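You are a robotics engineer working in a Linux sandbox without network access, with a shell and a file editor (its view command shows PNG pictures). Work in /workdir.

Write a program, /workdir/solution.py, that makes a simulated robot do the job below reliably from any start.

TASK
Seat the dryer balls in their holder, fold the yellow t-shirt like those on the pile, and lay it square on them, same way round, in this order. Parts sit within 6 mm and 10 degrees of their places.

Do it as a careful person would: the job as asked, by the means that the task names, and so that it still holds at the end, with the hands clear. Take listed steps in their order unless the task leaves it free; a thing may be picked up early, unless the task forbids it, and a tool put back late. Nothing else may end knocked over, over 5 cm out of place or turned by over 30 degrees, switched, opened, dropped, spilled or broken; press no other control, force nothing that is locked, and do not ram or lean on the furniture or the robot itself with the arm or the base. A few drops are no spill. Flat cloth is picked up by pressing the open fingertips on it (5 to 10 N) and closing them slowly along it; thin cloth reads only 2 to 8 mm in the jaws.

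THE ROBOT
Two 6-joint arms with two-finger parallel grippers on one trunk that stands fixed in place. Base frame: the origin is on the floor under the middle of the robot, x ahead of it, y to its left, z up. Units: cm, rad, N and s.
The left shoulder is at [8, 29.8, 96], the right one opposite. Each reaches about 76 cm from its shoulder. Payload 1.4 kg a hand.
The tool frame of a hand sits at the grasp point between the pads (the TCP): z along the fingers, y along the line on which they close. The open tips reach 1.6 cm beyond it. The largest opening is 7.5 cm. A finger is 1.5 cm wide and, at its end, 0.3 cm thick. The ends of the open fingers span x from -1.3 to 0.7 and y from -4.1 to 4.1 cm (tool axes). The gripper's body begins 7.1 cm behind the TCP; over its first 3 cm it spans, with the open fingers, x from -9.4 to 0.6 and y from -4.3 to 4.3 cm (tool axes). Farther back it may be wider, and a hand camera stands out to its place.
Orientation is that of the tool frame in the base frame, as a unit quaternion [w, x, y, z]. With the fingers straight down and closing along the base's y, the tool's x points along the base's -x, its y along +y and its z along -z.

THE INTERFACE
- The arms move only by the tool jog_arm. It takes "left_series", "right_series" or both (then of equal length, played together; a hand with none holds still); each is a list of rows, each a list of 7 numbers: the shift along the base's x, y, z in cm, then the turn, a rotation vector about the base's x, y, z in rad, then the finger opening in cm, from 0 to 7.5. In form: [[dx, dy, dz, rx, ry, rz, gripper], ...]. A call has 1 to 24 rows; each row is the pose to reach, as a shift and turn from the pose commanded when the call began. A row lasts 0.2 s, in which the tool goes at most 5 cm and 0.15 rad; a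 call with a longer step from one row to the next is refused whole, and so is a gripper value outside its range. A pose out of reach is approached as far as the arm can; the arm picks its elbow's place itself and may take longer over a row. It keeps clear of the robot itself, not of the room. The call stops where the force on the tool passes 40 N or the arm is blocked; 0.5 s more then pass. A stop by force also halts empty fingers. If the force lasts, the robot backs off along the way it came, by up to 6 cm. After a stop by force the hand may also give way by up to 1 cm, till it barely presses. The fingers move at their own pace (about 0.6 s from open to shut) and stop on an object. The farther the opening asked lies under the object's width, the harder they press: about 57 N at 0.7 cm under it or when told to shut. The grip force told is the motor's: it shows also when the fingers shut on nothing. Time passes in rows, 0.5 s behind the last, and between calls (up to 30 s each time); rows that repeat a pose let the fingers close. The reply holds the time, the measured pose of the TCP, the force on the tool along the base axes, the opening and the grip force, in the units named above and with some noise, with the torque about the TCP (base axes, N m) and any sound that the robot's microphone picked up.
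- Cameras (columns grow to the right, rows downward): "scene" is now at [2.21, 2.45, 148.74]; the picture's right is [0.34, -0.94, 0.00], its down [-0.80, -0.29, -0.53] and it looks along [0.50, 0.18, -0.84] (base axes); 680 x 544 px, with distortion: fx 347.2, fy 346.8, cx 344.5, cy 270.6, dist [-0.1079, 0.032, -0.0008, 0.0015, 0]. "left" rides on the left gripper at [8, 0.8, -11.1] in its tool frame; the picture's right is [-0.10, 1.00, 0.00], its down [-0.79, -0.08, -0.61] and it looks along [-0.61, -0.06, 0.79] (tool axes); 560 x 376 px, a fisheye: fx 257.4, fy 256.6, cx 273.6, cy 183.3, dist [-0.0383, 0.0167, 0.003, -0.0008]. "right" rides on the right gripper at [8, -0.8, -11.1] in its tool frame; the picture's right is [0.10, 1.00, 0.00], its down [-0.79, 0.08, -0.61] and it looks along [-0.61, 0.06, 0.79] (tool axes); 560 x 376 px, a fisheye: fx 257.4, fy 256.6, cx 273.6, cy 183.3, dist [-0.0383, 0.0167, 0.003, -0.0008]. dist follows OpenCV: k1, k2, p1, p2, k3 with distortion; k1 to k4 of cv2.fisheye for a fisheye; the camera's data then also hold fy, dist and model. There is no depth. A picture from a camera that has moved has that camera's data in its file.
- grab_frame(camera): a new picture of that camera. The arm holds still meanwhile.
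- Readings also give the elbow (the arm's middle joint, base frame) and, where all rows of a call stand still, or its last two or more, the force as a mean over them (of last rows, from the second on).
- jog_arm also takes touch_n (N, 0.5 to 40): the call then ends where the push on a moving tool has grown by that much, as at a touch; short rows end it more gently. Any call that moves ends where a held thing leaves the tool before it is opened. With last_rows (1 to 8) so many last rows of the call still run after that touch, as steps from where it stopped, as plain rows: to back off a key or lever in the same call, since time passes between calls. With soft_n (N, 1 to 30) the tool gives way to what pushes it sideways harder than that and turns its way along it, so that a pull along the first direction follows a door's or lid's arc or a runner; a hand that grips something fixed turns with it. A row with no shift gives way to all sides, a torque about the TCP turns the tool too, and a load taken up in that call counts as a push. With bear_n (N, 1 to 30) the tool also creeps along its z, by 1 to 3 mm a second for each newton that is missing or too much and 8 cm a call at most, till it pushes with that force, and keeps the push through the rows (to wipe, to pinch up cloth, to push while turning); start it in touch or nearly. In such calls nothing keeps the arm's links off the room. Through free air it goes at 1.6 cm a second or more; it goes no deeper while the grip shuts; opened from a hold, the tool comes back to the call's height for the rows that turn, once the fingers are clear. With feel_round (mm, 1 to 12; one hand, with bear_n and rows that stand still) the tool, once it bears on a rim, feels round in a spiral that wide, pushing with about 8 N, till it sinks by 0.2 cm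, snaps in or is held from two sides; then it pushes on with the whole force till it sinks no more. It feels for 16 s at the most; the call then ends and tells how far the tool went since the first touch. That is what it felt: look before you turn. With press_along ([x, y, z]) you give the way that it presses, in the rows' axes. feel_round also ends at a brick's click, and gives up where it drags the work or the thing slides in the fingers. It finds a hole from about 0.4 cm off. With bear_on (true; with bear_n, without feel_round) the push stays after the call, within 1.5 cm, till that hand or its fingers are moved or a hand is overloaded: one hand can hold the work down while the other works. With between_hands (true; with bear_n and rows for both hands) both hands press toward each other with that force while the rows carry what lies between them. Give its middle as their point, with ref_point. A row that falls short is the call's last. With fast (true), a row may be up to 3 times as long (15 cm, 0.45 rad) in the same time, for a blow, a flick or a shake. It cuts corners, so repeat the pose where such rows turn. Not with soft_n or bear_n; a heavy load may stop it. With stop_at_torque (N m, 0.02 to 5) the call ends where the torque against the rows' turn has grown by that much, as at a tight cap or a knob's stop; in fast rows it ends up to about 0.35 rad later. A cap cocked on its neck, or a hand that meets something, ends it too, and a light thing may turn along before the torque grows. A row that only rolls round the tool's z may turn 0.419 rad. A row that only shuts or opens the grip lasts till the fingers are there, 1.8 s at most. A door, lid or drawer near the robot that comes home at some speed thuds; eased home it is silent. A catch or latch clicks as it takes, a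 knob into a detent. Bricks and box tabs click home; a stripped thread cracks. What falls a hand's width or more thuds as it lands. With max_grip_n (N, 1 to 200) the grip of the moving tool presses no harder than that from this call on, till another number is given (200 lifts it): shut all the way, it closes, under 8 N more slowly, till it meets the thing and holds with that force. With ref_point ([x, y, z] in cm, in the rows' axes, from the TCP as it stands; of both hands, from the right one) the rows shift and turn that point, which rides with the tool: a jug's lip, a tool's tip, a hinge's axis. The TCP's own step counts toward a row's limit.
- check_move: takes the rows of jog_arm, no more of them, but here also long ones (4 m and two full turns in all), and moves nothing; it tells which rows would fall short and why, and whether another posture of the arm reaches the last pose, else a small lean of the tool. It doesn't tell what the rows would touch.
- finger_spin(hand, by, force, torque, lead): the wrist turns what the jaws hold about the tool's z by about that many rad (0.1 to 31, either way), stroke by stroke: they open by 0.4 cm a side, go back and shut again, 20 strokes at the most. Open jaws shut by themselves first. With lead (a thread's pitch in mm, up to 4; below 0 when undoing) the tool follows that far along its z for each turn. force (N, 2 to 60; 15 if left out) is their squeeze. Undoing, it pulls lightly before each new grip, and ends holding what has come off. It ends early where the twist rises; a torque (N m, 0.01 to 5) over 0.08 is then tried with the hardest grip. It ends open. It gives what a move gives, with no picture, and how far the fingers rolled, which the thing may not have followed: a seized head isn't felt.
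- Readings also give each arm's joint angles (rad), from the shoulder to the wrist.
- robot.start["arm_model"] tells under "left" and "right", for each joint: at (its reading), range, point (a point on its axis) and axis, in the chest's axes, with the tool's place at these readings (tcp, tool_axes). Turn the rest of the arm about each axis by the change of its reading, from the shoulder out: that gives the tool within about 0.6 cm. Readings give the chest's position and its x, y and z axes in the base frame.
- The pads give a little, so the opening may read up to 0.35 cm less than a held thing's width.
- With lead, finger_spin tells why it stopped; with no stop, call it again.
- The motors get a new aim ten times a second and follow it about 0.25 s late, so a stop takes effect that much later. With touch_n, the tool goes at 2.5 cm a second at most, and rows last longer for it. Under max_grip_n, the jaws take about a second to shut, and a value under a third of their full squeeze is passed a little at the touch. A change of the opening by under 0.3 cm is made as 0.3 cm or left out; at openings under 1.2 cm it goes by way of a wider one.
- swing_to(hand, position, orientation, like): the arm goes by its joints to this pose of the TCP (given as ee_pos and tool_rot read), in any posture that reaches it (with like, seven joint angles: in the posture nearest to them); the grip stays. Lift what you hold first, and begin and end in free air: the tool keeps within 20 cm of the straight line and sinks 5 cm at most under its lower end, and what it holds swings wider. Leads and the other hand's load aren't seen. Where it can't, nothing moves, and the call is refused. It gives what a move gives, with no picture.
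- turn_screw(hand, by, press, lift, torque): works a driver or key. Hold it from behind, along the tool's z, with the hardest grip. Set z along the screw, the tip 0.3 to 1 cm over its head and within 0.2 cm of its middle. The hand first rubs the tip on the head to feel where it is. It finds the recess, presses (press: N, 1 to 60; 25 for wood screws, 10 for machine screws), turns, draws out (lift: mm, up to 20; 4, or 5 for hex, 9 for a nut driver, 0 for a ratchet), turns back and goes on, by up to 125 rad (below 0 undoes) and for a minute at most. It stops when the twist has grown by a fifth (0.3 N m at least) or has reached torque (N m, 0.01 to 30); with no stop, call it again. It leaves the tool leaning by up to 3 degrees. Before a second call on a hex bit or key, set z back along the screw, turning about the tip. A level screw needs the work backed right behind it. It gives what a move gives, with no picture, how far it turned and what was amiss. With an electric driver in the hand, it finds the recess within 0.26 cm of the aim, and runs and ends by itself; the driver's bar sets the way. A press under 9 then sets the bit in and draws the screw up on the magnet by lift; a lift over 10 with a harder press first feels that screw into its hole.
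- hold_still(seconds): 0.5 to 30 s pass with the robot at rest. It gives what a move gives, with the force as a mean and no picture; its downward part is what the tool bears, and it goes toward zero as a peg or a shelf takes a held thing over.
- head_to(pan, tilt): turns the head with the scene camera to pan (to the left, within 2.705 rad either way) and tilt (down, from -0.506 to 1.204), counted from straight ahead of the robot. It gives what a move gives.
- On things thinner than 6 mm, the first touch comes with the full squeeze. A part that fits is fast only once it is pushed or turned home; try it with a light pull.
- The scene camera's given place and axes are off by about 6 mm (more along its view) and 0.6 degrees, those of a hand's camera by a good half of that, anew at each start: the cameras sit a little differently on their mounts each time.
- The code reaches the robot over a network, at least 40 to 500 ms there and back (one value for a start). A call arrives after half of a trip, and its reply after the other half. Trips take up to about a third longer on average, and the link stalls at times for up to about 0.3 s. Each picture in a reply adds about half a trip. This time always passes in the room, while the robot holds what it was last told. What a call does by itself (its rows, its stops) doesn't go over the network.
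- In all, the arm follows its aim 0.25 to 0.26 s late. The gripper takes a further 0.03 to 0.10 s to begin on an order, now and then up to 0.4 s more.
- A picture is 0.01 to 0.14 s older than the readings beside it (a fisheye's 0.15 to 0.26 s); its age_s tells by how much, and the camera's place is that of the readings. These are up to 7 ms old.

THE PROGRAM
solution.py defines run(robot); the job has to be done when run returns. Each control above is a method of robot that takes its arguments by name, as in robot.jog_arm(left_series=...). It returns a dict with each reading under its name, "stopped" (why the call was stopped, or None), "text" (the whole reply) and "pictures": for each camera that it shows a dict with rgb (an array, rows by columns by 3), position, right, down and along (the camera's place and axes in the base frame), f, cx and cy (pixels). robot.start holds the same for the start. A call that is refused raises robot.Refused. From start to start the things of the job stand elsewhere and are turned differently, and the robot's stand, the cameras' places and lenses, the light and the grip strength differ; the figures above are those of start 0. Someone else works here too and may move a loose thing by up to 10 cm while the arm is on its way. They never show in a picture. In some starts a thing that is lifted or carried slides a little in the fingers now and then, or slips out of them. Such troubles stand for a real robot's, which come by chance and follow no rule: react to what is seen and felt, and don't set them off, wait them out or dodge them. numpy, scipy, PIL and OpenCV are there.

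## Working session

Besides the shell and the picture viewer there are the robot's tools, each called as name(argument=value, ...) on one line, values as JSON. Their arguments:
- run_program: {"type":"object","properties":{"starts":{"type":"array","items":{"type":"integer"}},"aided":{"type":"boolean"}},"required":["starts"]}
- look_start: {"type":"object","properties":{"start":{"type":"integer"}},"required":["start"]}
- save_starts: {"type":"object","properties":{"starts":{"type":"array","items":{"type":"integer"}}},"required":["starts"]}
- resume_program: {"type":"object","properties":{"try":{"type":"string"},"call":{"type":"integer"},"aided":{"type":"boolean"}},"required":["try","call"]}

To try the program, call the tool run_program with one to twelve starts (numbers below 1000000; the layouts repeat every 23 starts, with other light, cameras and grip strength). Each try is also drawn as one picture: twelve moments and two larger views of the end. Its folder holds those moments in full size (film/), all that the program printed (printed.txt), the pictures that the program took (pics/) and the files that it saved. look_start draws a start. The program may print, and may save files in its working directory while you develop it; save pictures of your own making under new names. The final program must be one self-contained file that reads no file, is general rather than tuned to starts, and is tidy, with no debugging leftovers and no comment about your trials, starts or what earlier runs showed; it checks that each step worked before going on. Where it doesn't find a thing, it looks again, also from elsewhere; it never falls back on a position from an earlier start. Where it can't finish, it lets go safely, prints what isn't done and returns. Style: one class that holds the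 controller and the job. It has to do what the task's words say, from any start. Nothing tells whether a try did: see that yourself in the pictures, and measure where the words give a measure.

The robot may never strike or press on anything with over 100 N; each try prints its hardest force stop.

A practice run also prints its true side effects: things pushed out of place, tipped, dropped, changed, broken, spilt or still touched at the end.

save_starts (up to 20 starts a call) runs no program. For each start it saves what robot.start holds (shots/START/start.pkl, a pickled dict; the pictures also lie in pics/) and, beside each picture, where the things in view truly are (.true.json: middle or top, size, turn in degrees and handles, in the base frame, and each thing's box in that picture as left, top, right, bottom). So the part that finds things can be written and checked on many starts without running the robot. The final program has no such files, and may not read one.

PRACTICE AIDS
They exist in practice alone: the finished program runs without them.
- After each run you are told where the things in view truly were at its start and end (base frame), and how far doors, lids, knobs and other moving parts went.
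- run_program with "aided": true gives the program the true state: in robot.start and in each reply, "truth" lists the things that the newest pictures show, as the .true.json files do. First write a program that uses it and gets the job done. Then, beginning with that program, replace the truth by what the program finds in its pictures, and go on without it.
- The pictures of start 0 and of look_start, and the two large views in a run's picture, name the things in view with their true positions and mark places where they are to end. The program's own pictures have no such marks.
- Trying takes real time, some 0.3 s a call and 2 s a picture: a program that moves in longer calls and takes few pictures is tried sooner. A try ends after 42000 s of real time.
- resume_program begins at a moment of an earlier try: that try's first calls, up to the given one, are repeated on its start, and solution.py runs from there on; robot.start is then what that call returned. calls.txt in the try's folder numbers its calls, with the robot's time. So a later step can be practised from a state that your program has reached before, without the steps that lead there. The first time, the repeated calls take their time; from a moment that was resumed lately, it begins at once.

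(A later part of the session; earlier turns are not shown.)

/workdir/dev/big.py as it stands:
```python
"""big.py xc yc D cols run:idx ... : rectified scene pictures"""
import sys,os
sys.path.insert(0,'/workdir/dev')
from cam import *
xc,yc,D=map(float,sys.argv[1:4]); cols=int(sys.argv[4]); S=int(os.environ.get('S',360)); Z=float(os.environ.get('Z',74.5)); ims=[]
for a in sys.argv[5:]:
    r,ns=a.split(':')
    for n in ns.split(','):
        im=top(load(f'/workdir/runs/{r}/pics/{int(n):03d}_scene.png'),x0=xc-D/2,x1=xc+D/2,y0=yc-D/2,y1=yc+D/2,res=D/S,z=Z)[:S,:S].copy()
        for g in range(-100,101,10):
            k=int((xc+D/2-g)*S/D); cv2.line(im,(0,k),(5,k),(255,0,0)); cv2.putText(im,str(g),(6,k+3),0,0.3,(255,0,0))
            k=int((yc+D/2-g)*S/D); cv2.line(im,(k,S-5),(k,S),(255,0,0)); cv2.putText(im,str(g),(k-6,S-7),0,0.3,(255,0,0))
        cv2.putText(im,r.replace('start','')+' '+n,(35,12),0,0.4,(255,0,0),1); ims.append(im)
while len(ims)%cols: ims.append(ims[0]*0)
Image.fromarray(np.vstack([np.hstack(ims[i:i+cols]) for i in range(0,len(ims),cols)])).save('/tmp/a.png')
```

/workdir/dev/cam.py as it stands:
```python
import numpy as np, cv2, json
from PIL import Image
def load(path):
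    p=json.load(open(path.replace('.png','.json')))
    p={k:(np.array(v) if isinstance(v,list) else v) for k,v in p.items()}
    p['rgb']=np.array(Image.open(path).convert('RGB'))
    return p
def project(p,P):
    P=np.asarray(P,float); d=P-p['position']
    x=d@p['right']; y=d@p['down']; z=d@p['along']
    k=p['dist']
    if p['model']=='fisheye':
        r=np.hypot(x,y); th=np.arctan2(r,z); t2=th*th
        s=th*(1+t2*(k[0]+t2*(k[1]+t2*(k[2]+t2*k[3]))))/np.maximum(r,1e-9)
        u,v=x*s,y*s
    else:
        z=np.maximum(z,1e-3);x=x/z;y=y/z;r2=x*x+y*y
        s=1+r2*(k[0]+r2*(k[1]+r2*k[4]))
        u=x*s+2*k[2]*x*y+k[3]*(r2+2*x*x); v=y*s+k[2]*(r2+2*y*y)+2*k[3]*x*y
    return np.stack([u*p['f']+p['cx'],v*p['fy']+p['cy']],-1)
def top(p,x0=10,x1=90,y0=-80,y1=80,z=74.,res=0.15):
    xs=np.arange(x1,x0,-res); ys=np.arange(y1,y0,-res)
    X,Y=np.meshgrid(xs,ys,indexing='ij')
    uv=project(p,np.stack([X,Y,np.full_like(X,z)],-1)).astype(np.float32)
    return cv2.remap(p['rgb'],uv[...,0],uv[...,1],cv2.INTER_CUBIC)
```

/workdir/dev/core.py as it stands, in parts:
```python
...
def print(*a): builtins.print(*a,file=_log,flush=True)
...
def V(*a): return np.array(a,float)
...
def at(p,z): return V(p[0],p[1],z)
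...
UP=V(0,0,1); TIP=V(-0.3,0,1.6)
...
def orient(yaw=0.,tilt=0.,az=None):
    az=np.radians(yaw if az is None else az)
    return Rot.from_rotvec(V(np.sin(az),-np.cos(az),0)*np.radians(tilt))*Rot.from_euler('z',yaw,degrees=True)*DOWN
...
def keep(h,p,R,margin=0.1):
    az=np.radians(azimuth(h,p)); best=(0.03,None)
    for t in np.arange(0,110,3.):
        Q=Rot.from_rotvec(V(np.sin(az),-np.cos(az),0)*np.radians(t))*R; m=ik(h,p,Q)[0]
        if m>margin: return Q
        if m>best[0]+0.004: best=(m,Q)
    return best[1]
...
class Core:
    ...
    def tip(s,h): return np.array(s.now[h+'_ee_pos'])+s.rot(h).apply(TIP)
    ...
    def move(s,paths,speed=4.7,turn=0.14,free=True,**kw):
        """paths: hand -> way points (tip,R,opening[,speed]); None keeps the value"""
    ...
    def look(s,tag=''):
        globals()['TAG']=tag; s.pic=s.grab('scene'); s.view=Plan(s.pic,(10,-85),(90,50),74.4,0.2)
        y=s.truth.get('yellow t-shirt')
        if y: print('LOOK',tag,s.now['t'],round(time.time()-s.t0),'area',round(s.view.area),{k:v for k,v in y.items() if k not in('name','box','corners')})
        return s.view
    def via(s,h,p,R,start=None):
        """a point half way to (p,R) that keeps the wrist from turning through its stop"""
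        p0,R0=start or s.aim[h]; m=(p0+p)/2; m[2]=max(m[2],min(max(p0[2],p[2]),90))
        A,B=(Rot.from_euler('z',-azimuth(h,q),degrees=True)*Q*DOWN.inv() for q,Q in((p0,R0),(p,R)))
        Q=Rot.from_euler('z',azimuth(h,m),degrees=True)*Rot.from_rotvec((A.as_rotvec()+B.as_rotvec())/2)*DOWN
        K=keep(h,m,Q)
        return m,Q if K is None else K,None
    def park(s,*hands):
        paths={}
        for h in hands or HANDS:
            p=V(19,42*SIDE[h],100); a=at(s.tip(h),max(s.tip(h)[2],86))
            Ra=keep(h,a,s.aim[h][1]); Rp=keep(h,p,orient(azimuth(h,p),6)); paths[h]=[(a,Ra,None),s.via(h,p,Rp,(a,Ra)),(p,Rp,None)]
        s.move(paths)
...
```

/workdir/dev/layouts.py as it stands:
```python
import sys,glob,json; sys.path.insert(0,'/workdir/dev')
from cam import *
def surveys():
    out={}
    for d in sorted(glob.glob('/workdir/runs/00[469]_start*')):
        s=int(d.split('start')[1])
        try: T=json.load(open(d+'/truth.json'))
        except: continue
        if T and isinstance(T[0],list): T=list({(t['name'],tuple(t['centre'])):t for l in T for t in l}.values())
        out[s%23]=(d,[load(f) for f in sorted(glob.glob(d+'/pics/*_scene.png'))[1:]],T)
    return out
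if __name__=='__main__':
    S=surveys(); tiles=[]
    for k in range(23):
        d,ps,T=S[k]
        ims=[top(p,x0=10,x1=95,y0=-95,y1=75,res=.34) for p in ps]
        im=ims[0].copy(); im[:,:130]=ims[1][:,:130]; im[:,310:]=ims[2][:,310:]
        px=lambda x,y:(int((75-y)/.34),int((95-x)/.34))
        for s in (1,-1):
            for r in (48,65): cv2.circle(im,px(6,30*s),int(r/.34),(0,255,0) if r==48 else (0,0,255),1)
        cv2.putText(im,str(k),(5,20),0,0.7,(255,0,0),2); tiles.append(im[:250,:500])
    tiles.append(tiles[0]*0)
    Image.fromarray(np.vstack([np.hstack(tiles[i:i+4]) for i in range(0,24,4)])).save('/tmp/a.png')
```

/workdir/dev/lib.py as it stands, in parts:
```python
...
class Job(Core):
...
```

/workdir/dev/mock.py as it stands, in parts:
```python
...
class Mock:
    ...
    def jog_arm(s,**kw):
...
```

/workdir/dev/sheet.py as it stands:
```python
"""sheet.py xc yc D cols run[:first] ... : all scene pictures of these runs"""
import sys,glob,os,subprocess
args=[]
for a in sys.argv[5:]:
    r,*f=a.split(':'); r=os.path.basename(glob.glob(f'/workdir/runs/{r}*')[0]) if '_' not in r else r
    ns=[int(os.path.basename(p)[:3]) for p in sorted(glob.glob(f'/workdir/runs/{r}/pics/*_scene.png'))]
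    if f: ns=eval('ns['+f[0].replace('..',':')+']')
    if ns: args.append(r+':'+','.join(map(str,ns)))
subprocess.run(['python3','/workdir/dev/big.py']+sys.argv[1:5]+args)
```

View /workdir/runs/021_start85/film.png

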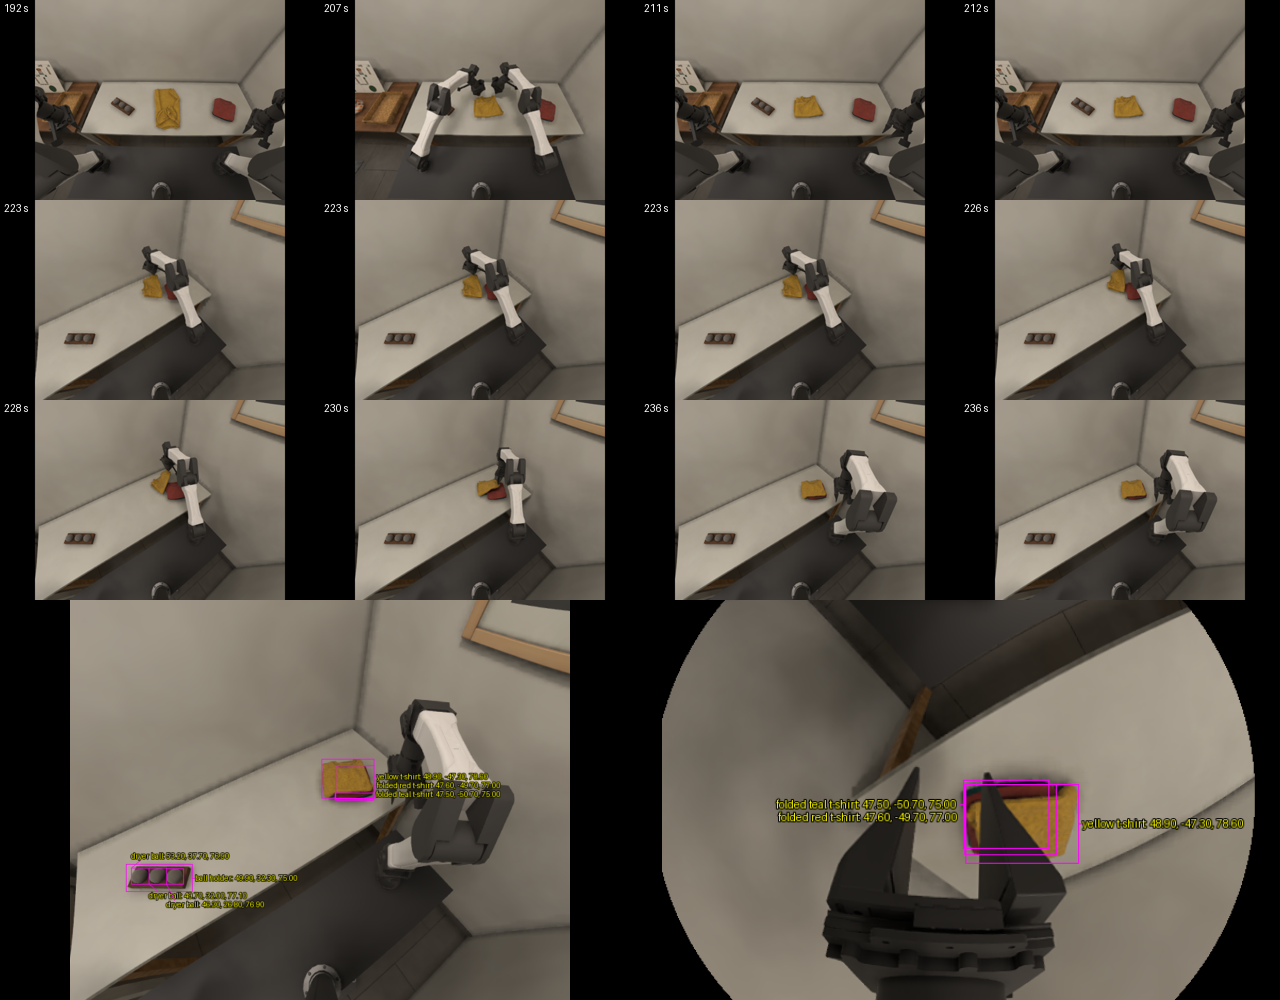

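```bash
cd /workdir; tail -1 runs/021*/calls.txt; cat > dev/e16.py <<'EOF'
def run(robot):
    b=Job(robot); b.shift={'left':V(0.6,-0.3),'right':V(1.4,0.7)}; h='right'
    def show(): b.look('x'); print('   ',[(t['name'][7:11],t['centre'],t['yaw']) for t in b.things if 'folded' in t['name']])
    def slide(p,q,turn,z,force,y0):
        p=at(p+b.shift[h],z); q=at(q+b.shift[h],z)
        R=keep(h,p,orient(y0)); b.move({h:[b.via(h,p+UP*9,R),(p+UP*9,keep(h,p+UP*9,R),7.5),(p,R,7.5,2.5)]})
        b.now=robot.jog_arm(**{h+'_series':[[0,0,0,0,0,0,7.5]]*5},bear_n=force); dz=b.tip(h)[2]-z-0.1
        b.aim[h]=(b.tip(h)-b.bias[h],b.aim[h][1])
        print('  pressed',b.tip(h),b.now[h+'_contact_force'],b.now[h+'_opening'])
        Q=Rot.from_euler('z',turn,degrees=True)*R
        b.move({h:[(q+UP*dz,Q,None,1.0)]},free=False); print('  slid',b.tip(h),b.now[h+'_contact_force'])
        b.move({h:[(q+UP*9,keep(h,q+UP*9,Q),None)]}); b.park(h)
    show(); slide(V(48.9,-47.3),V(47.6,-49.7),4,81,2,-25); show()
EOF
cat dev/core.py dev/lib.py dev/e16.py > solution.py
```

```text
109 235.9 s grab_frame
```

resume_program(try="021_start85", call=109, aided=true)

```text
start 85: the program ran to its end; ended at 246 s after 7 calls; force stops 0; side effects: none; picture: runs/023_start85/film.png
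truly, at the start (base frame, cm): ball holder middle [49.9, 32.3, 75.0], turned 148.0 degrees; dryer ball middle [36.7, 14.5, 76.3], turned 28.0 degrees; dryer ball middle [55.5, 12.7, 76.3], turned 153.0 degrees; dryer ball middle [40.9, -21.6, 76.3], turned 107.0 degrees; yellow t-shirt middle [42.9, -7.6, 76.4], its own corners (two of the hem, then the upper outer ends) [[41.5, -5.2, 74.2], [37.8, -0.2, 74.3], [40.0, 0.4, 74.4], [47.9, -12.8, 74.1]], the middle of its top edge [45.1, 4.2, 74.2], 26% lying open
truly, at the end (base frame, cm): ball holder middle [49.9, 32.3, 75.0], turned 148.0 degrees; dryer ball middle [53.2, 37.7, 76.9], turned 112.0 degrees; dryer ball middle [49.7, 32.0, 77.1], turned -132.0 degrees; dryer ball middle [46.3, 26.8, 76.9], turned -125.0 degrees; yellow t-shirt middle [48.9, -47.4, 78.6], its own corners (two of the hem, then the upper outer ends) [[60.0, -45.3, 76.8], [50.7, -51.6, 78.9], [48.8, -47.8, 78.5], [50.7, -50.0, 79.5]], the middle of its top edge [57.2, -53.5, 77.8], 31% lying open; folded red t-shirt middle [47.6, -49.8, 77.0], turned -115.0 degrees; folded teal t-shirt middle [47.5, -50.7, 75.0], turned -118.0 degrees
```

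```bash
cd /workdir; S=450 Z=78.5 python3 dev/sheet.py 48 -49 40 2 023:-2..; cut -c1-250 runs/023*/log.txt
```

```text
LOOK x 235.9 2 area 376 {'centre': [48.9, -47.3, 78.6], 'top_z': 81.3, 'own_corners': [[59.9, -45.4, 76.8], [50.7, -51.5, 78.9], [48.8, -47.8, 78.5], [50.6, -49.8, 79.7]], 'lies_open': 0.31, 'neck': [57.2, -53.4, 77.8]}
    [('red ', [47.6, -49.7, 77.0], -115.0), ('teal', [47.5, -50.7, 75.0], -118.0)]
  pressed [ 50.6 -46.6  79.9] [-0.5, 0.9, -0.3] 7.5
  slid [ 49.  -48.6  79.3] [0.3, 0.3, 0.3]
LOOK x 245.9 103 area 377 {'centre': [48.9, -47.4, 78.6], 'top_z': 81.3, 'own_corners': [[60.0, -45.3, 76.8], [50.7, -51.6, 78.9], [48.8, -47.8, 78.5], [50.7, -50.0, 79.5]], 'lies_open': 0.31, 'neck': [57.2, -53.5, 77.8]}
    [('red ', [47.6, -49.8, 77.0], -115.0), ('teal', [47.5, -50.7, 75.0], -118.0)]
```

View /tmp/a.png

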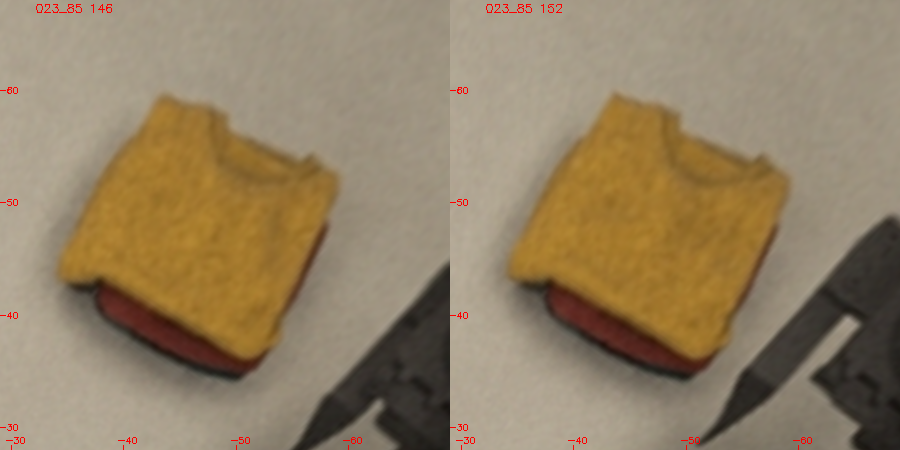

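```bash
cd /workdir; python3 - <<'EOF'
s=open('dev/e16.py').read()
s=s.replace("""        b.now=robot.jog_arm(**{h+'_series':[[0,0,0,0,0,0,7.5]]*5},bear_n=force); dz=b.tip(h)[2]-z-0.1
        b.aim[h]=(b.tip(h)-b.bias[h],b.aim[h][1])
""","""        dz=-3.3; b.move({h:[(p+UP*dz,None,None,1.0)]},free=False)
""")
open('dev/e16.py','w').write(s)
EOF
cat dev/core.py dev/lib.py dev/e16.py > solution.py
```

```text
(no output)
```

resume_program(try="021_start85", call=109, aided=true)

```text
start 85: the program ran to its end; ended at 246 s after 7 calls; force stops 0; side effects: none; picture: runs/024_start85/film.png
truly, at the start (base frame, cm): ball holder middle [49.9, 32.3, 75.0], turned 148.0 degrees; dryer ball middle [36.7, 14.5, 76.3], turned 28.0 degrees; dryer ball middle [55.5, 12.7, 76.3], turned 153.0 degrees; dryer ball middle [40.9, -21.6, 76.3], turned 107.0 degrees; yellow t-shirt middle [42.9, -7.6, 76.4], its own corners (two of the hem, then the upper outer ends) [[41.5, -5.2, 74.2], [37.8, -0.2, 74.3], [40.0, 0.4, 74.4], [47.9, -12.8, 74.1]], the middle of its top edge [45.1, 4.2, 74.2], 26% lying open
truly, at the end (base frame, cm): ball holder middle [49.9, 32.3, 75.0], turned 148.0 degrees; dryer ball middle [53.2, 37.7, 76.9], turned 112.0 degrees; dryer ball middle [49.7, 32.0, 77.1], turned -132.0 degrees; dryer ball middle [46.3, 26.8, 76.9], turned -125.0 degrees; yellow t-shirt middle [48.9, -47.4, 78.6], its own corners (two of the hem, then the upper outer ends) [[60.0, -45.2, 76.8], [50.7, -51.7, 78.9], [48.7, -47.8, 78.5], [50.8, -50.1, 79.4]], the middle of its top edge [57.2, -53.5, 77.7], 31% lying open; folded red t-shirt middle [47.6, -49.8, 77.0], turned -115.0 degrees; folded teal t-shirt middle [47.5, -50.7, 75.0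], turned -118.0 degrees
```

```bash
cd /workdir; S=450 Z=78.5 python3 dev/sheet.py 48 -49 40 2 024:-2..; cut -c1-250 runs/024*/log.txt
```

```text
LOOK x 235.9 2 area 376 {'centre': [48.9, -47.3, 78.6], 'top_z': 81.3, 'own_corners': [[59.9, -45.4, 76.8], [50.7, -51.5, 78.9], [48.8, -47.8, 78.5], [50.6, -49.8, 79.7]], 'lies_open': 0.31, 'neck': [57.2, -53.4, 77.8]}
    [('red ', [47.6, -49.7, 77.0], -115.0), ('teal', [47.5, -50.7, 75.0], -118.0)]
  pressed [ 50.5 -46.7  78.7] [0.7, -0.1, 4.7] 7.48
  slid [ 50.  -48.   78.8] [5.3, 1.2, 3.6]
LOOK x 245.9 132 area 378 {'centre': [48.9, -47.4, 78.6], 'top_z': 81.2, 'own_corners': [[60.0, -45.2, 76.8], [50.7, -51.7, 78.9], [48.7, -47.8, 78.5], [50.8, -50.1, 79.4]], 'lies_open': 0.31, 'neck': [57.2, -53.5, 77.7]}
    [('red ', [47.6, -49.8, 77.0], -115.0), ('teal', [47.5, -50.7, 75.0], -118.0)]
```

View /tmp/a.png

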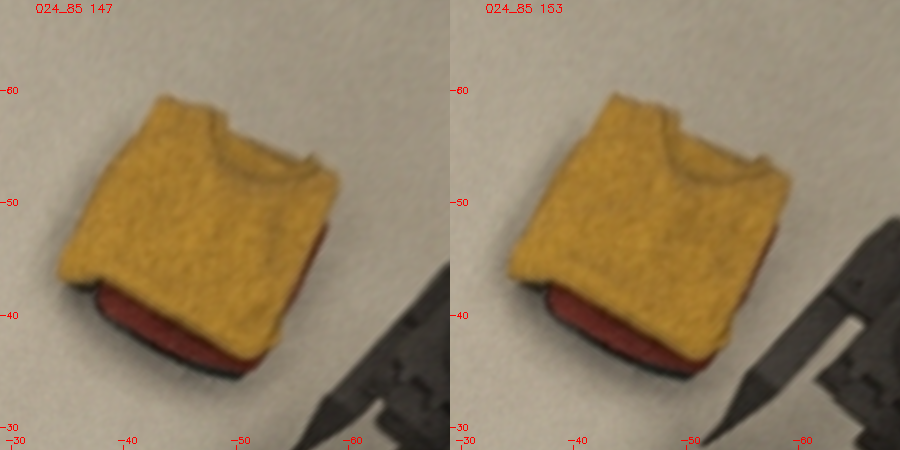

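```bash
cd /workdir; S=300 python3 dev/big.py 48 -3 60 6 015_start85:33 015_start108:33 015_start131:33 016_start85:33 016_start108:33 016_start131:33 015_start85:52 015_start108:52 015_start131:52 016_start85:42 016_start108:42 016_start131:42  015_start85:63 015_start108:62 015_start131:63 016_start85:54 016_start108:54 016_start131:54  015_start85:74 015_start108:62 015_start131:74 016_start85:65 016_start108:65 016_start131:65; grep -h "LOOK s1\|LOOK turned" runs/016_start{85,108,131}/log.txt | cut -c1-260
```

```text
LOOK turned 75.7 382 area 295 {'centre': [45.0, -5.1, 75.9], 'top_z': 80.1, 'own_corners': [[44.6, -8.2, 74.1], [45.9, -14.5, 74.5], [43.8, -13.8, 74.4], [45.0, 2.4, 74.1]], 'lies_open': 0.26, 'neck': [37.4, -14.4, 74.2]}
LOOK s1 97.9 657 area 785 {'centre': [43.4, -1.9, 74.9], 'top_z': 78.2, 'own_corners': [[51.9, 18.5, 75.1], [55.7, -2.1, 74.2], [47.0, -18.9, 74.3], [34.4, 10.2, 74.1]], 'lies_open': 0.69, 'neck': [31.3, -11.9, 74.5]}
LOOK turned 79.0 384 area 316 {'centre': [44.3, -5.8, 75.9], 'top_z': 80.1, 'own_corners': [[44.4, -9.0, 74.1], [46.7, -14.9, 74.4], [44.5, -14.6, 74.4], [43.1, 1.7, 74.1]], 'lies_open': 0.28, 'neck': [37.4, -15.9, 74.5]}
LOOK s1 102.9 676 area 811 {'centre': [44.7, -0.1, 75.0], 'top_z': 77.9, 'own_corners': [[53.2, 18.8, 75.1], [62.8, -0.5, 74.2], [51.2, -16.4, 76.0], [34.0, 12.1, 74.1]], 'lies_open': 0.71, 'neck': [33.8, -10.3, 74.2]}
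LOOK turned 80.0 384 area 324 {'centre': [46.6, -5.3, 76.0], 'top_z': 80.1, 'own_corners': [[45.9, -8.3, 74.1], [44.9, -14.5, 74.5], [43.2, -13.2, 74.4], [48.2, 2.1, 74.1]], 'lies_open': 0.26, 'neck': [37.0, -12.5, 74.2]}
LOOK s1 104.3 723 area 851 {'centre': [41.8, -2.3, 74.8], 'top_z': 77.5, 'own_corners': [[48.7, 17.5, 74.2], [60.7, -2.3, 74.2], [47.6, -17.6, 75.1], [30.8, 9.7, 74.1]], 'lies_open': 0.7, 'neck': [30.6, -11.8, 74.7]}
```

View /tmp/a.png

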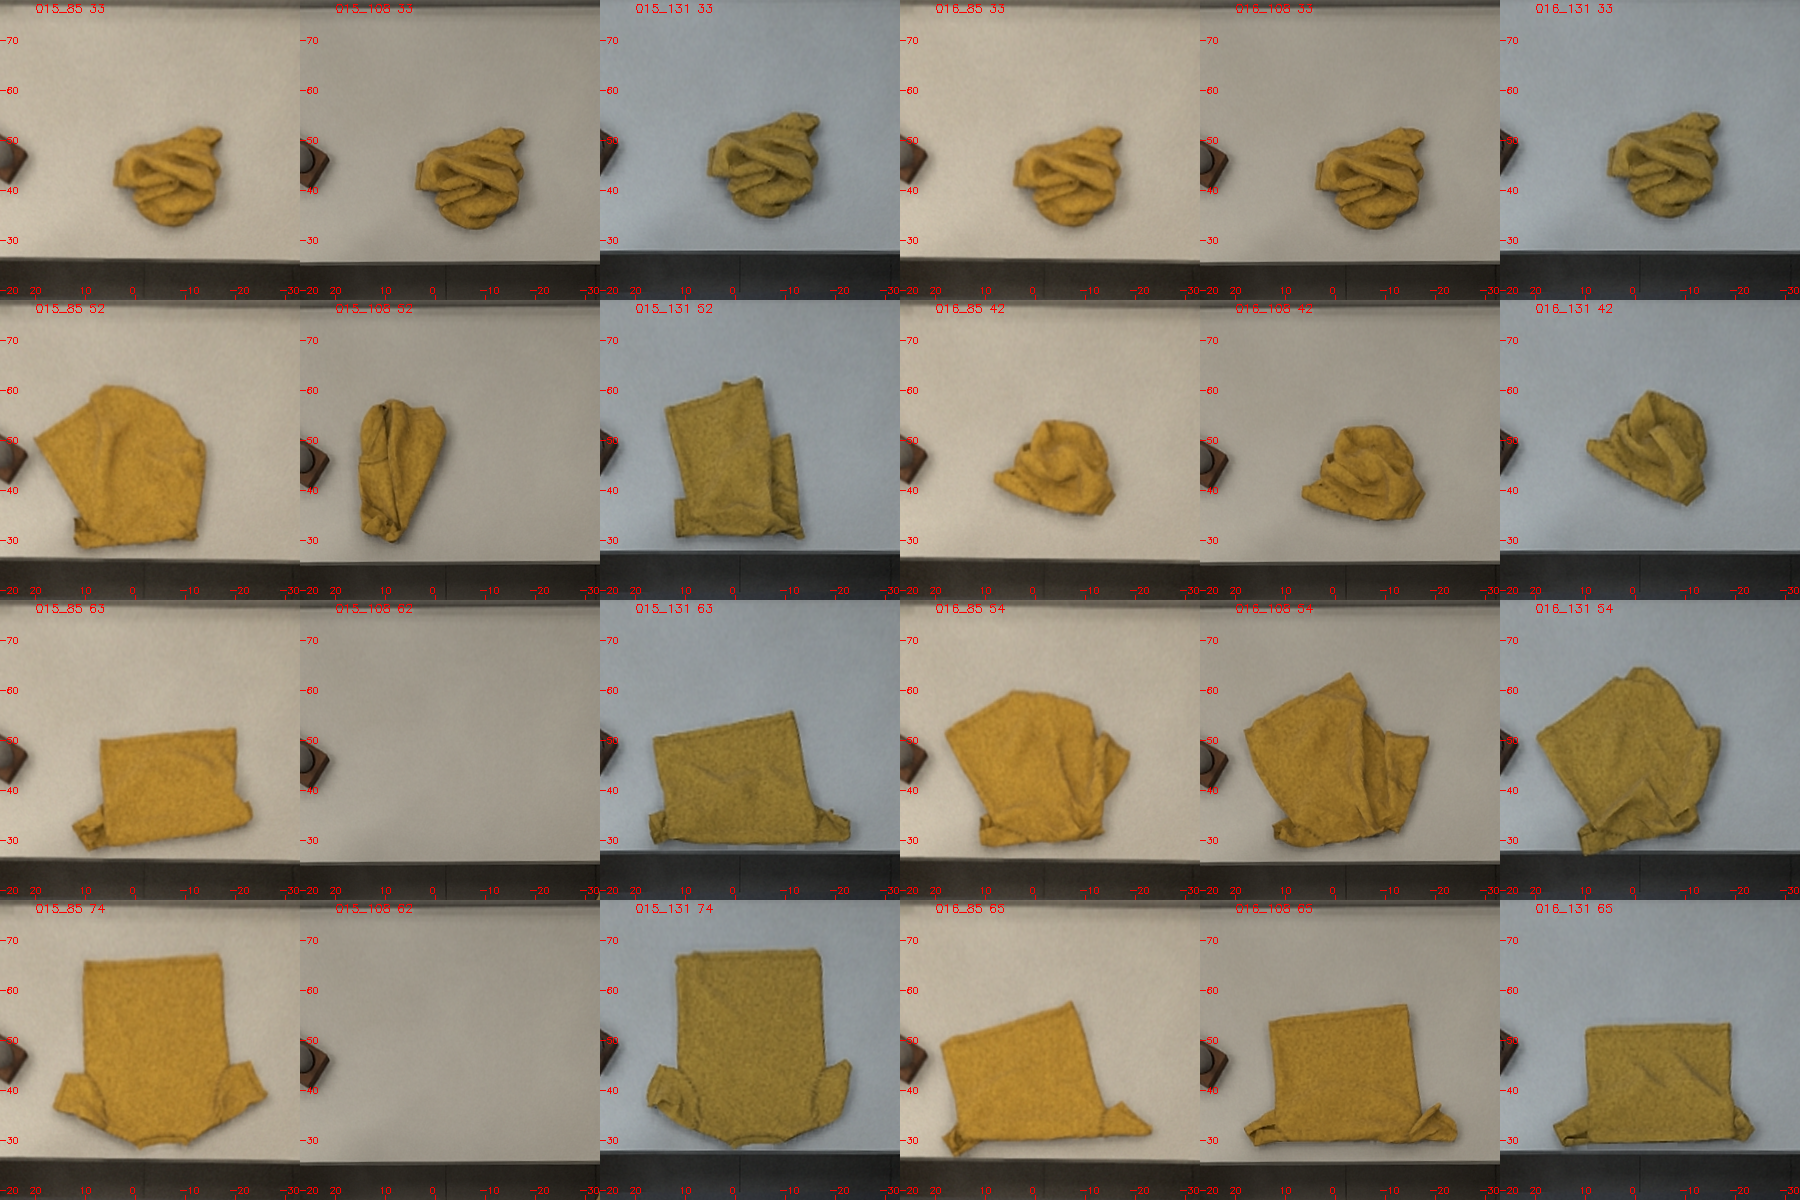

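```bash
cd /workdir; for f in runs/0{08,09,10,11,12,13,14,15,16}*/log.txt runs/0{08,09,10,11,12,13,14,15,16}*/printed.txt; do [ -f $f ] && grep -H -B2 -i "left the\|EMPTY\|slip" $f | cut -c1-190; done | head -70; ls runs | wc -l
```

```text
runs/015_start108/log.txt-  tips [ 39.6 -14.4] [40.   6.2]
runs/015_start108/log.txt-  style [(-30, 0), (60, 20)] gap 17.1
runs/015_start108/log.txt:stopped: stopped in row 9 (right hand): the held thing left the tool; the commanded pose is now the measured one []
--
runs/015_start108/log.txt-  closed left 109.6 [43.9 13.8 74.4] want [43.9 13.7] [-1.2, 0.7, 5.0] 0.22
runs/015_start108/log.txt-  closed right 109.6 [36.6 14.4 76.8] want [35.  11.8] [-1.4, -1.5, 5.5] 0.51
runs/015_start108/log.txt:stopped: stopped in row 22 (left hand): the held thing left the tool; the commanded pose is now the measured one []
runs/016_start108/log.txt-  closed left 194.8 [31.2  3.1 74.6] want [29.6  4.6] [0.3, 1.6, 7.0] 0.0
runs/016_start108/log.txt-  closed right 194.8 [31.1 -6.4 75.6] want [28.5 -8. ] [-2.4, -3.4, 16.2] 0.26
runs/016_start108/log.txt:  EMPTY
73
```

```bash
cd /workdir; grep -l "stopped" runs/*/log.txt runs/*/printed.txt 2>/dev/null | while read f; do grep -H "stopped" $f | grep -v "None" | cut -c1-170; done | head -30; echo; grep -c "closed" runs/*/log.txt runs/*/printed.txt 2>/dev/null | awk -F: '{s+=$2} END {print s" pinches"}'; python3 - <<'EOF'
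import sys; sys.path.insert(0,'/workdir/dev')
from layouts import *
S=surveys()
for k in range(23):
    d,ps,T=S[k]
    H=[t for t in T if 'holder' in t['name']][0]; R=[t for t in T if 'red' in t['name']][0]; Y=[t for t in T if 'yellow' in t['name']][0]; Te=[t for t in T if 'teal' in t['name']][0]
    print(k,d[-12:],'H',H['centre'][:2],round((H['yaw']+90)%180),'P',R['centre'][:2],round(R['yaw']+90),'t',np.round(np.subtract(Te['centre'],R['centre'])[:2],1),round(Te['yaw']-R['yaw']),'Y',Y['centre'][:2],'B',[t['centre'][:2] for t in T if t['name']=='dryer ball'], [round(np.degrees(np.arctan2(p['along'][1],p['along'][0]))) for p in ps])
print(H,R,[t for t in T if t['name']=='dryer ball'][0])
EOF
```

```text
runs/007_start57/log.txt:stopped: stopped in row 1 (left hand): the arm was blocked (arm near the other arm); the commanded pose is now the measured one
runs/007_start57/log.txt:stopped: stopped in row 1 (left hand): the arm was blocked (arm near the other arm); the commanded pose is now the measured one
runs/008_start11/log.txt:stopped: stopped in row 14 (left hand): the arm was blocked (arm near the other arm); the commanded pose is now the measured one
runs/008_start11/log.txt:stopped: stopped in row 8 (left hand): the arm was blocked (arm near the other arm); the commanded pose is now the measured one
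runs/008_start11/log.txt:stopped: stopped in row 1 (left hand): the arm was blocked (arm near the other arm); the commanded pose is now the measured one
runs/008_start34/log.txt:stopped: stopped in row 16 (left hand): the arm was blocked (arm near the other arm); the commanded pose is now the measured one
runs/008_start34/log.txt:stopped: stopped in row 1 (left hand): the arm was blocked (arm near the other arm); the commanded pose is now the measured one
runs/008_start80/log.txt:stopped: stopped in row 3 (right hand): the arm was blocked (forearm on something outside); the commanded pose is now the measured one
runs/010_start57/log.txt:begin 02:01:49 /workdir/runs/010_start57 ['stopped', 'text', 't', 'left_ee_pos', 'left_tool_rot', 'left_contact_force', 'left_wrist_torque', 'lef
runs/011_start57/log.txt:begin 02:07:36 /workdir/runs/011_start57 ['stopped', 'text', 't', 'left_ee_pos', 'left_tool_rot', 'left_contact_force', 'left_wrist_torque', 'lef
runs/013_start126/log.txt:stopped: stopped in row 18 (right hand): the arm was blocked (forearm on something outside); the commanded pose is now the measured one
runs/013_start34/log.txt:stopped: stopped in row 6 (left hand): the force on the tool passed its limit at 62 N (the readings are from after the stop); the commanded pose 
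runs/013_start34/log.txt:stopped: stopped in row 16 (right hand): the force on the tool passed its limit at 40 N (the readings are from after the stop); the commanded pos
runs/015_start108/log.txt:stopped: stopped in row 9 (right hand): the held thing left the tool; the commanded pose is now the measured one []
runs/015_start108/log.txt:stopped: stopped in row 22 (left hand): the held thing left the tool; the commanded pose is now the measured one []
runs/015_start62/log.txt:stopped: stopped in row 3 (right hand): the force on the tool passed its limit at 40 N (the readings are from after the stop); the commanded pose
runs/004_start7/printed.txt:['stopped', 'text', 't', 'left_ee_pos', 'left_tool_rot', 'left_contact_force', 'left_wrist_torque', 'left_opening', 'left_grip_force', 'left_j
runs/004_start7/printed.txt:['stopped', 'text', 't', 'left_ee_pos', 'left_tool_rot', 'left_contact_force', 'left_wrist_torque', 'left_opening', 'left_grip_force', 'left_j
runs/004_start7/printed.txt:['stopped', 'text', 't', 'left_ee_pos', 'left_tool_rot', 'left_contact_force', 'left_wrist_torque', 'left_opening', 'left_grip_force', 'left_j
runs/004_start7/printed.txt:['stopped', 'text', 't', 'left_ee_pos', 'left_tool_rot', 'left_contact_force', 'left_wrist_torque', 'left_opening', 'left_grip_force', 'left_j
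runs/005_start7/printed.txt:stopped: stopped in row 5 (right hand): the force on the tool changed by as much as was asked; the commanded pose now lies on the row's line, 
runs/006_start10/printed.txt:stopped: stopped in row 13 (right hand): the arm was blocked (forearm on something outside); the commanded pose is now the measured one

344 pinchesTraceback (most recent call last):
  File "<stdin>", line 6, in <module>
IndexError: list index out of range
```

```bash
cd /workdir; cat dev/cam.py; cat > /tmp/l.py <<'EOF'
import sys; sys.path.insert(0,'/workdir/dev')
from layouts import *
S=surveys()
for k in range(23):
    d,ps,T=S[k]
    for c in ['scene','left','right']: T=T+json.load(open(f'/workdir/shots/{k}/pics/000_{c}.true.json'))['things']
    T=list({(t['name'],tuple(np.round(t['centre'],0))):t for t in T}.values())
    g=lambda n: ([t for t in T if n in t['name']]+[dict(centre=[0,0,0],yaw=0)])[0]
    H,R,Y,Te=g('holder'),g('red'),g('yellow'),g('teal')
    print(k,d[-11:],'H',H['centre'][:2],round((H['yaw']+90)%180),'P',R['centre'][:2],round(R['yaw']+90),np.round(np.subtract(Te['centre'],R['centre'])[:2],1),round(Te['yaw']-R['yaw']),'Y',np.round(Y['centre'][:2]),'B',np.round([t['centre'][:2] for t in T if t['name']=='dryer ball']).astype(int).tolist(), [round(np.degrees(np.arctan2(p['along'][1],p['along'][0]))) for p in ps])
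print(H,R,[t for t in T if t['name']=='dryer ball'][0])
EOF
python3 /tmp/l.py
```

```text
import numpy as np, cv2, json
from PIL import Image
def load(path):
    p=json.load(open(path.replace('.png','.json')))
    p={k:(np.array(v) if isinstance(v,list) else v) for k,v in p.items()}
    p['rgb']=np.array(Image.open(path).convert('RGB'))
    return p
def project(p,P):
    P=np.asarray(P,float); d=P-p['position']
    x=d@p['right']; y=d@p['down']; z=d@p['along']
    k=p['dist']
    if p['model']=='fisheye':
        r=np.hypot(x,y); th=np.arctan2(r,z); t2=th*th
        s=th*(1+t2*(k[0]+t2*(k[1]+t2*(k[2]+t2*k[3]))))/np.maximum(r,1e-9)
        u,v=x*s,y*s
    else:
        z=np.maximum(z,1e-3);x=x/z;y=y/z;r2=x*x+y*y
        s=1+r2*(k[0]+r2*(k[1]+r2*k[4]))
        u=x*s+2*k[2]*x*y+k[3]*(r2+2*x*x); v=y*s+k[2]*(r2+2*y*y)+2*k[3]*x*y
    return np.stack([u*p['f']+p['cx'],v*p['fy']+p['cy']],-1)
def top(p,x0=10,x1=90,y0=-80,y1=80,z=74.,res=0.15):
    xs=np.arange(x1,x0,-res); ys=np.arange(y1,y0,-res)
    X,Y=np.meshgrid(xs,ys,indexing='ij')
    uv=project(p,np.stack([X,Y,np.full_like(X,z)],-1)).astype(np.float32)
    return cv2.remap(p['rgb'],uv[...,0],uv[...,1],cv2.INTER_CUBIC)
0 /006_start0 H [43.7, 38.6] 95 P [59.0, -22.0] -23 [-0.1 -0.9] -3 Y [54. -0.] B [[56, 23], [57, 32], [40, -8]] [0, 29, -31]
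1 /006_start1 H [52.7, 18.2] 126 P [49.8, -67.1] 38 [ 0.6 -0.7] -3 Y [ 52. -31.] B [[51, -11], [35, -6], [41, -13]] [0, 29, -31]
2 /006_start2 H [49.6, 23.3] 54 P [0, 0] 90 [0 0] 0 Y [ 58. -24.] B [[50, -5], [38, 4], [42, -15]] [0, 29, -32]
3 /006_start3 H [53.6, 25.4] 146 P [51.2, -54.6] -6 [ 0.4 -0.8] -3 Y [ 53. -18.] B [[60, 1], [50, 4], [45, -28]] [0, 29, -31]
4 /006_start4 H [47.6, 15.2] 12 P [49.4, -55.9] 37 [ 0.6 -0.6] -3 Y [ 43. -10.] B [[42, 30], [28, -4], [46, -29]] [0, 29, -32]
5 /006_start5 H [57.2, 24.7] 6 P [0, 0] 90 [0 0] 0 Y [ 56. -20.] B [[47, 12], [54, 3], [36, -17]] [0, 29, -31]
6 /006_start6 H [43.5, 30.4] 68 P [54.7, -49.9] 10 [ 0.8 -0.2] -3 Y [50. -7.] B [[54, 15], [37, 13], [43, -32]] [0, 29, -31]
7 009_start30 H [38.6, 32.9] 176 P [44.1, -52.0] 4 [ 0.7 -0.6] -3 Y [ 45. -20.] B [[36, 8], [26, -9], [39, -36]] [0, 29, -32]
8 /006_start8 H [37.1, 14.8] 89 P [41.7, -67.1] -5 [ 0.4 -0.7] -2 Y [ 51. -34.] B [[56, 8], [34, -14], [35, -27]] [0, 29, -32]
9 /006_start9 H [58.5, 21.0] 95 P [0, 0] 90 [0 0] 0 Y [ 60. -12.] B [[47, 16], [49, 36], [45, 2]] [0, 29, -31]
10 006_start10 H [34.2, 61.7] 100 P [41.8, -24.9] -16 [ 0.1 -0.8] -3 Y [44. 14.] B [[47, 41], [36, 28], [33, 0]] [0, 29, -31]
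11 006_start11 H [46.2, 25.7] 138 P [38.0, -48.9] -7 [ 0.4 -0.7] -3 Y [ 41. -22.] B [[30, 8], [30, -3], [25, -27]] [0, 29, -31]
12 006_start12 H [46.5, 8.5] 10 P [45.4, -40.3] 24 [0.7 0. ] -3 Y [48. -9.] B [[33, -2], [40, 20], [35, -16]] [0, 29, -31]
13 009_start36 H [44.6, 28.8] 166 P [53.5, -39.7] -2 [ 0.5 -0.7] -3 Y [ 54. -11.] B [[52, 12], [38, 8], [45, -24]] [0, 29, -31]
14 009_start37 H [55.8, 51.6] 40 P [47.1, -32.6] 16 [ 0.7 -0.1] -3 Y [54.  3.] B [[46, 36], [55, 30], [38, -1]] [0, 29, -31]
15 009_start38 H [58.8, 23.4] 178 P [0, 0] 90 [0 0] 0 Y [ 56. -12.] B [[38, -13], [40, 27], [43, -36]] [0, 29, -32]
16 009_start39 H [49.9, 32.3] 58 P [47.6, -49.7] -25 [-0.1 -1. ] -3 Y [43. -8.] B [[37, 14], [56, 13], [41, -22]] [0, 29, -31]
17 009_start40 H [57.8, 27.0] 178 P [40.1, -59.0] 2 [ 0.7 -0.6] -3 Y [ 52. -13.] B [[38, -2], [34, -13], [36, -39]] [0, 29, -31]
18 009_start41 H [50.2, 24.3] 49 P [50.9, -39.3] 0 [ 0.6 -0.6] -3 Y [48. -5.] B [[32, 29], [29, 16], [35, -18]] [0, 29, -31]
19 009_start42 H [53.1, 37.9] 46 P [55.3, -37.8] 15 [ 0.8 -0.1] -3 Y [54. -6.] B [[57, 15], [46, 12], [41, -18]] [0, 29, -31]
20 009_start43 H [45.6, 30.6] 153 P [47.8, -55.1] 27 [ 0.7 -0.1] -3 Y [ 46. -13.] B [[45, 18], [31, 14], [29, -26]] [0, 28, -31]
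21 009_start44 H [56.8, 26.1] 96 P [54.1, -52.7] -3 [ 0.5 -0.7] -2 Y [ 58. -27.] B [[48, 4], [53, -6], [41, -32]] [0, 29, -31]
22 009_start45 H [49.1, 23.6] 109 P [50.4, -51.7] 22 [0.7 0. ] -3 Y [ 56. -12.] B [[42, 7], [50, 3], [39, -11]] [0, 29, -32]
{'name': 'ball holder', 'centre': [49.1, 23.6, 75.0], 'size': [7.2, 20.0, 2.1], 'yaw': -161.0, 'tilt': 0, 'foot_top_z': [74.0, 76.1], 'box': [381, 197, 457, 239]} {'name': 'folded red t-shirt', 'centre': [50.4, -51.7, 77.0], 'size': [18.0, 19.9, 2.0], 'yaw': -68.0, 'tilt': 0, 'foot_top_z': [76.0, 78.1]} {'name': 'dryer ball', 'centre': [41.5, 7.0, 76.3], 'size': [5.0, 5.0, 4.7], 'yaw': 171.0, 'tilt': 0, 'foot_top_z': [74.0, 78.7], 'box': [348, 172, 368, 195]}
```

```bash
cd /workdir; ls runs/016_start85 runs/016_start85/pics | head -30; cat runs/016_start85/printed.txt | head -5 | cut -c1-300; grep -h "closed" runs/01[3-6]*/log.txt | sed 's/\[/ /g;s/\]/ /g' | awk '{print $2,$6,$12}' | awk '$2<75{s[$1]+=$2;n[$1]++;print $2}' | sort -n | uniq -c | tr '\n' ' '; python3 - <<'EOF'
import sys; sys.path.insert(0,'/workdir/dev')
from cam import *
import glob
ims=[]
for f in ['shots/0/pics/000_left.png','shots/4/pics/000_left.png','shots/12/pics/000_right.png']:
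    ims.append(load(f)['rgb'])
a=np.hstack(ims)
ims=[top(load(f),x0=30,x1=70,y0=10,y1=50,res=40/560,z=76) for f in ['runs/016_start85/pics/004_scene.png','runs/016_start85/pics/018_scene.png','runs/016_start131/pics/032_scene.png']]
Image.fromarray(np.vstack([a,np.hstack([i[:560,:560] for i in ims])])).save('/tmp/a.png')
EOF
```

```text
runs/016_start85:
calls.txt
film
film.png
log.txt
pics
printed.txt
solution.py

runs/016_start85/pics:
000_left.json
000_left.png
000_right.json
000_right.png
000_scene.json
000_scene.png
003_scene.json
003_scene.png
004_scene.json
004_scene.png
011_scene.json
011_scene.png
018_scene.json
018_scene.png
025_scene.json
025_scene.png
032_scene.json
032_scene.png
033_scene.json
033_scene.png
      1 -3.6       1 -3.4       1 -3.1       1 -2.2       2 74.      23 74.1      18 74.2      43 74.3      44 74.4      23 74.5      25 74.6      14 74.7      13 74.8      15 74.9 
```

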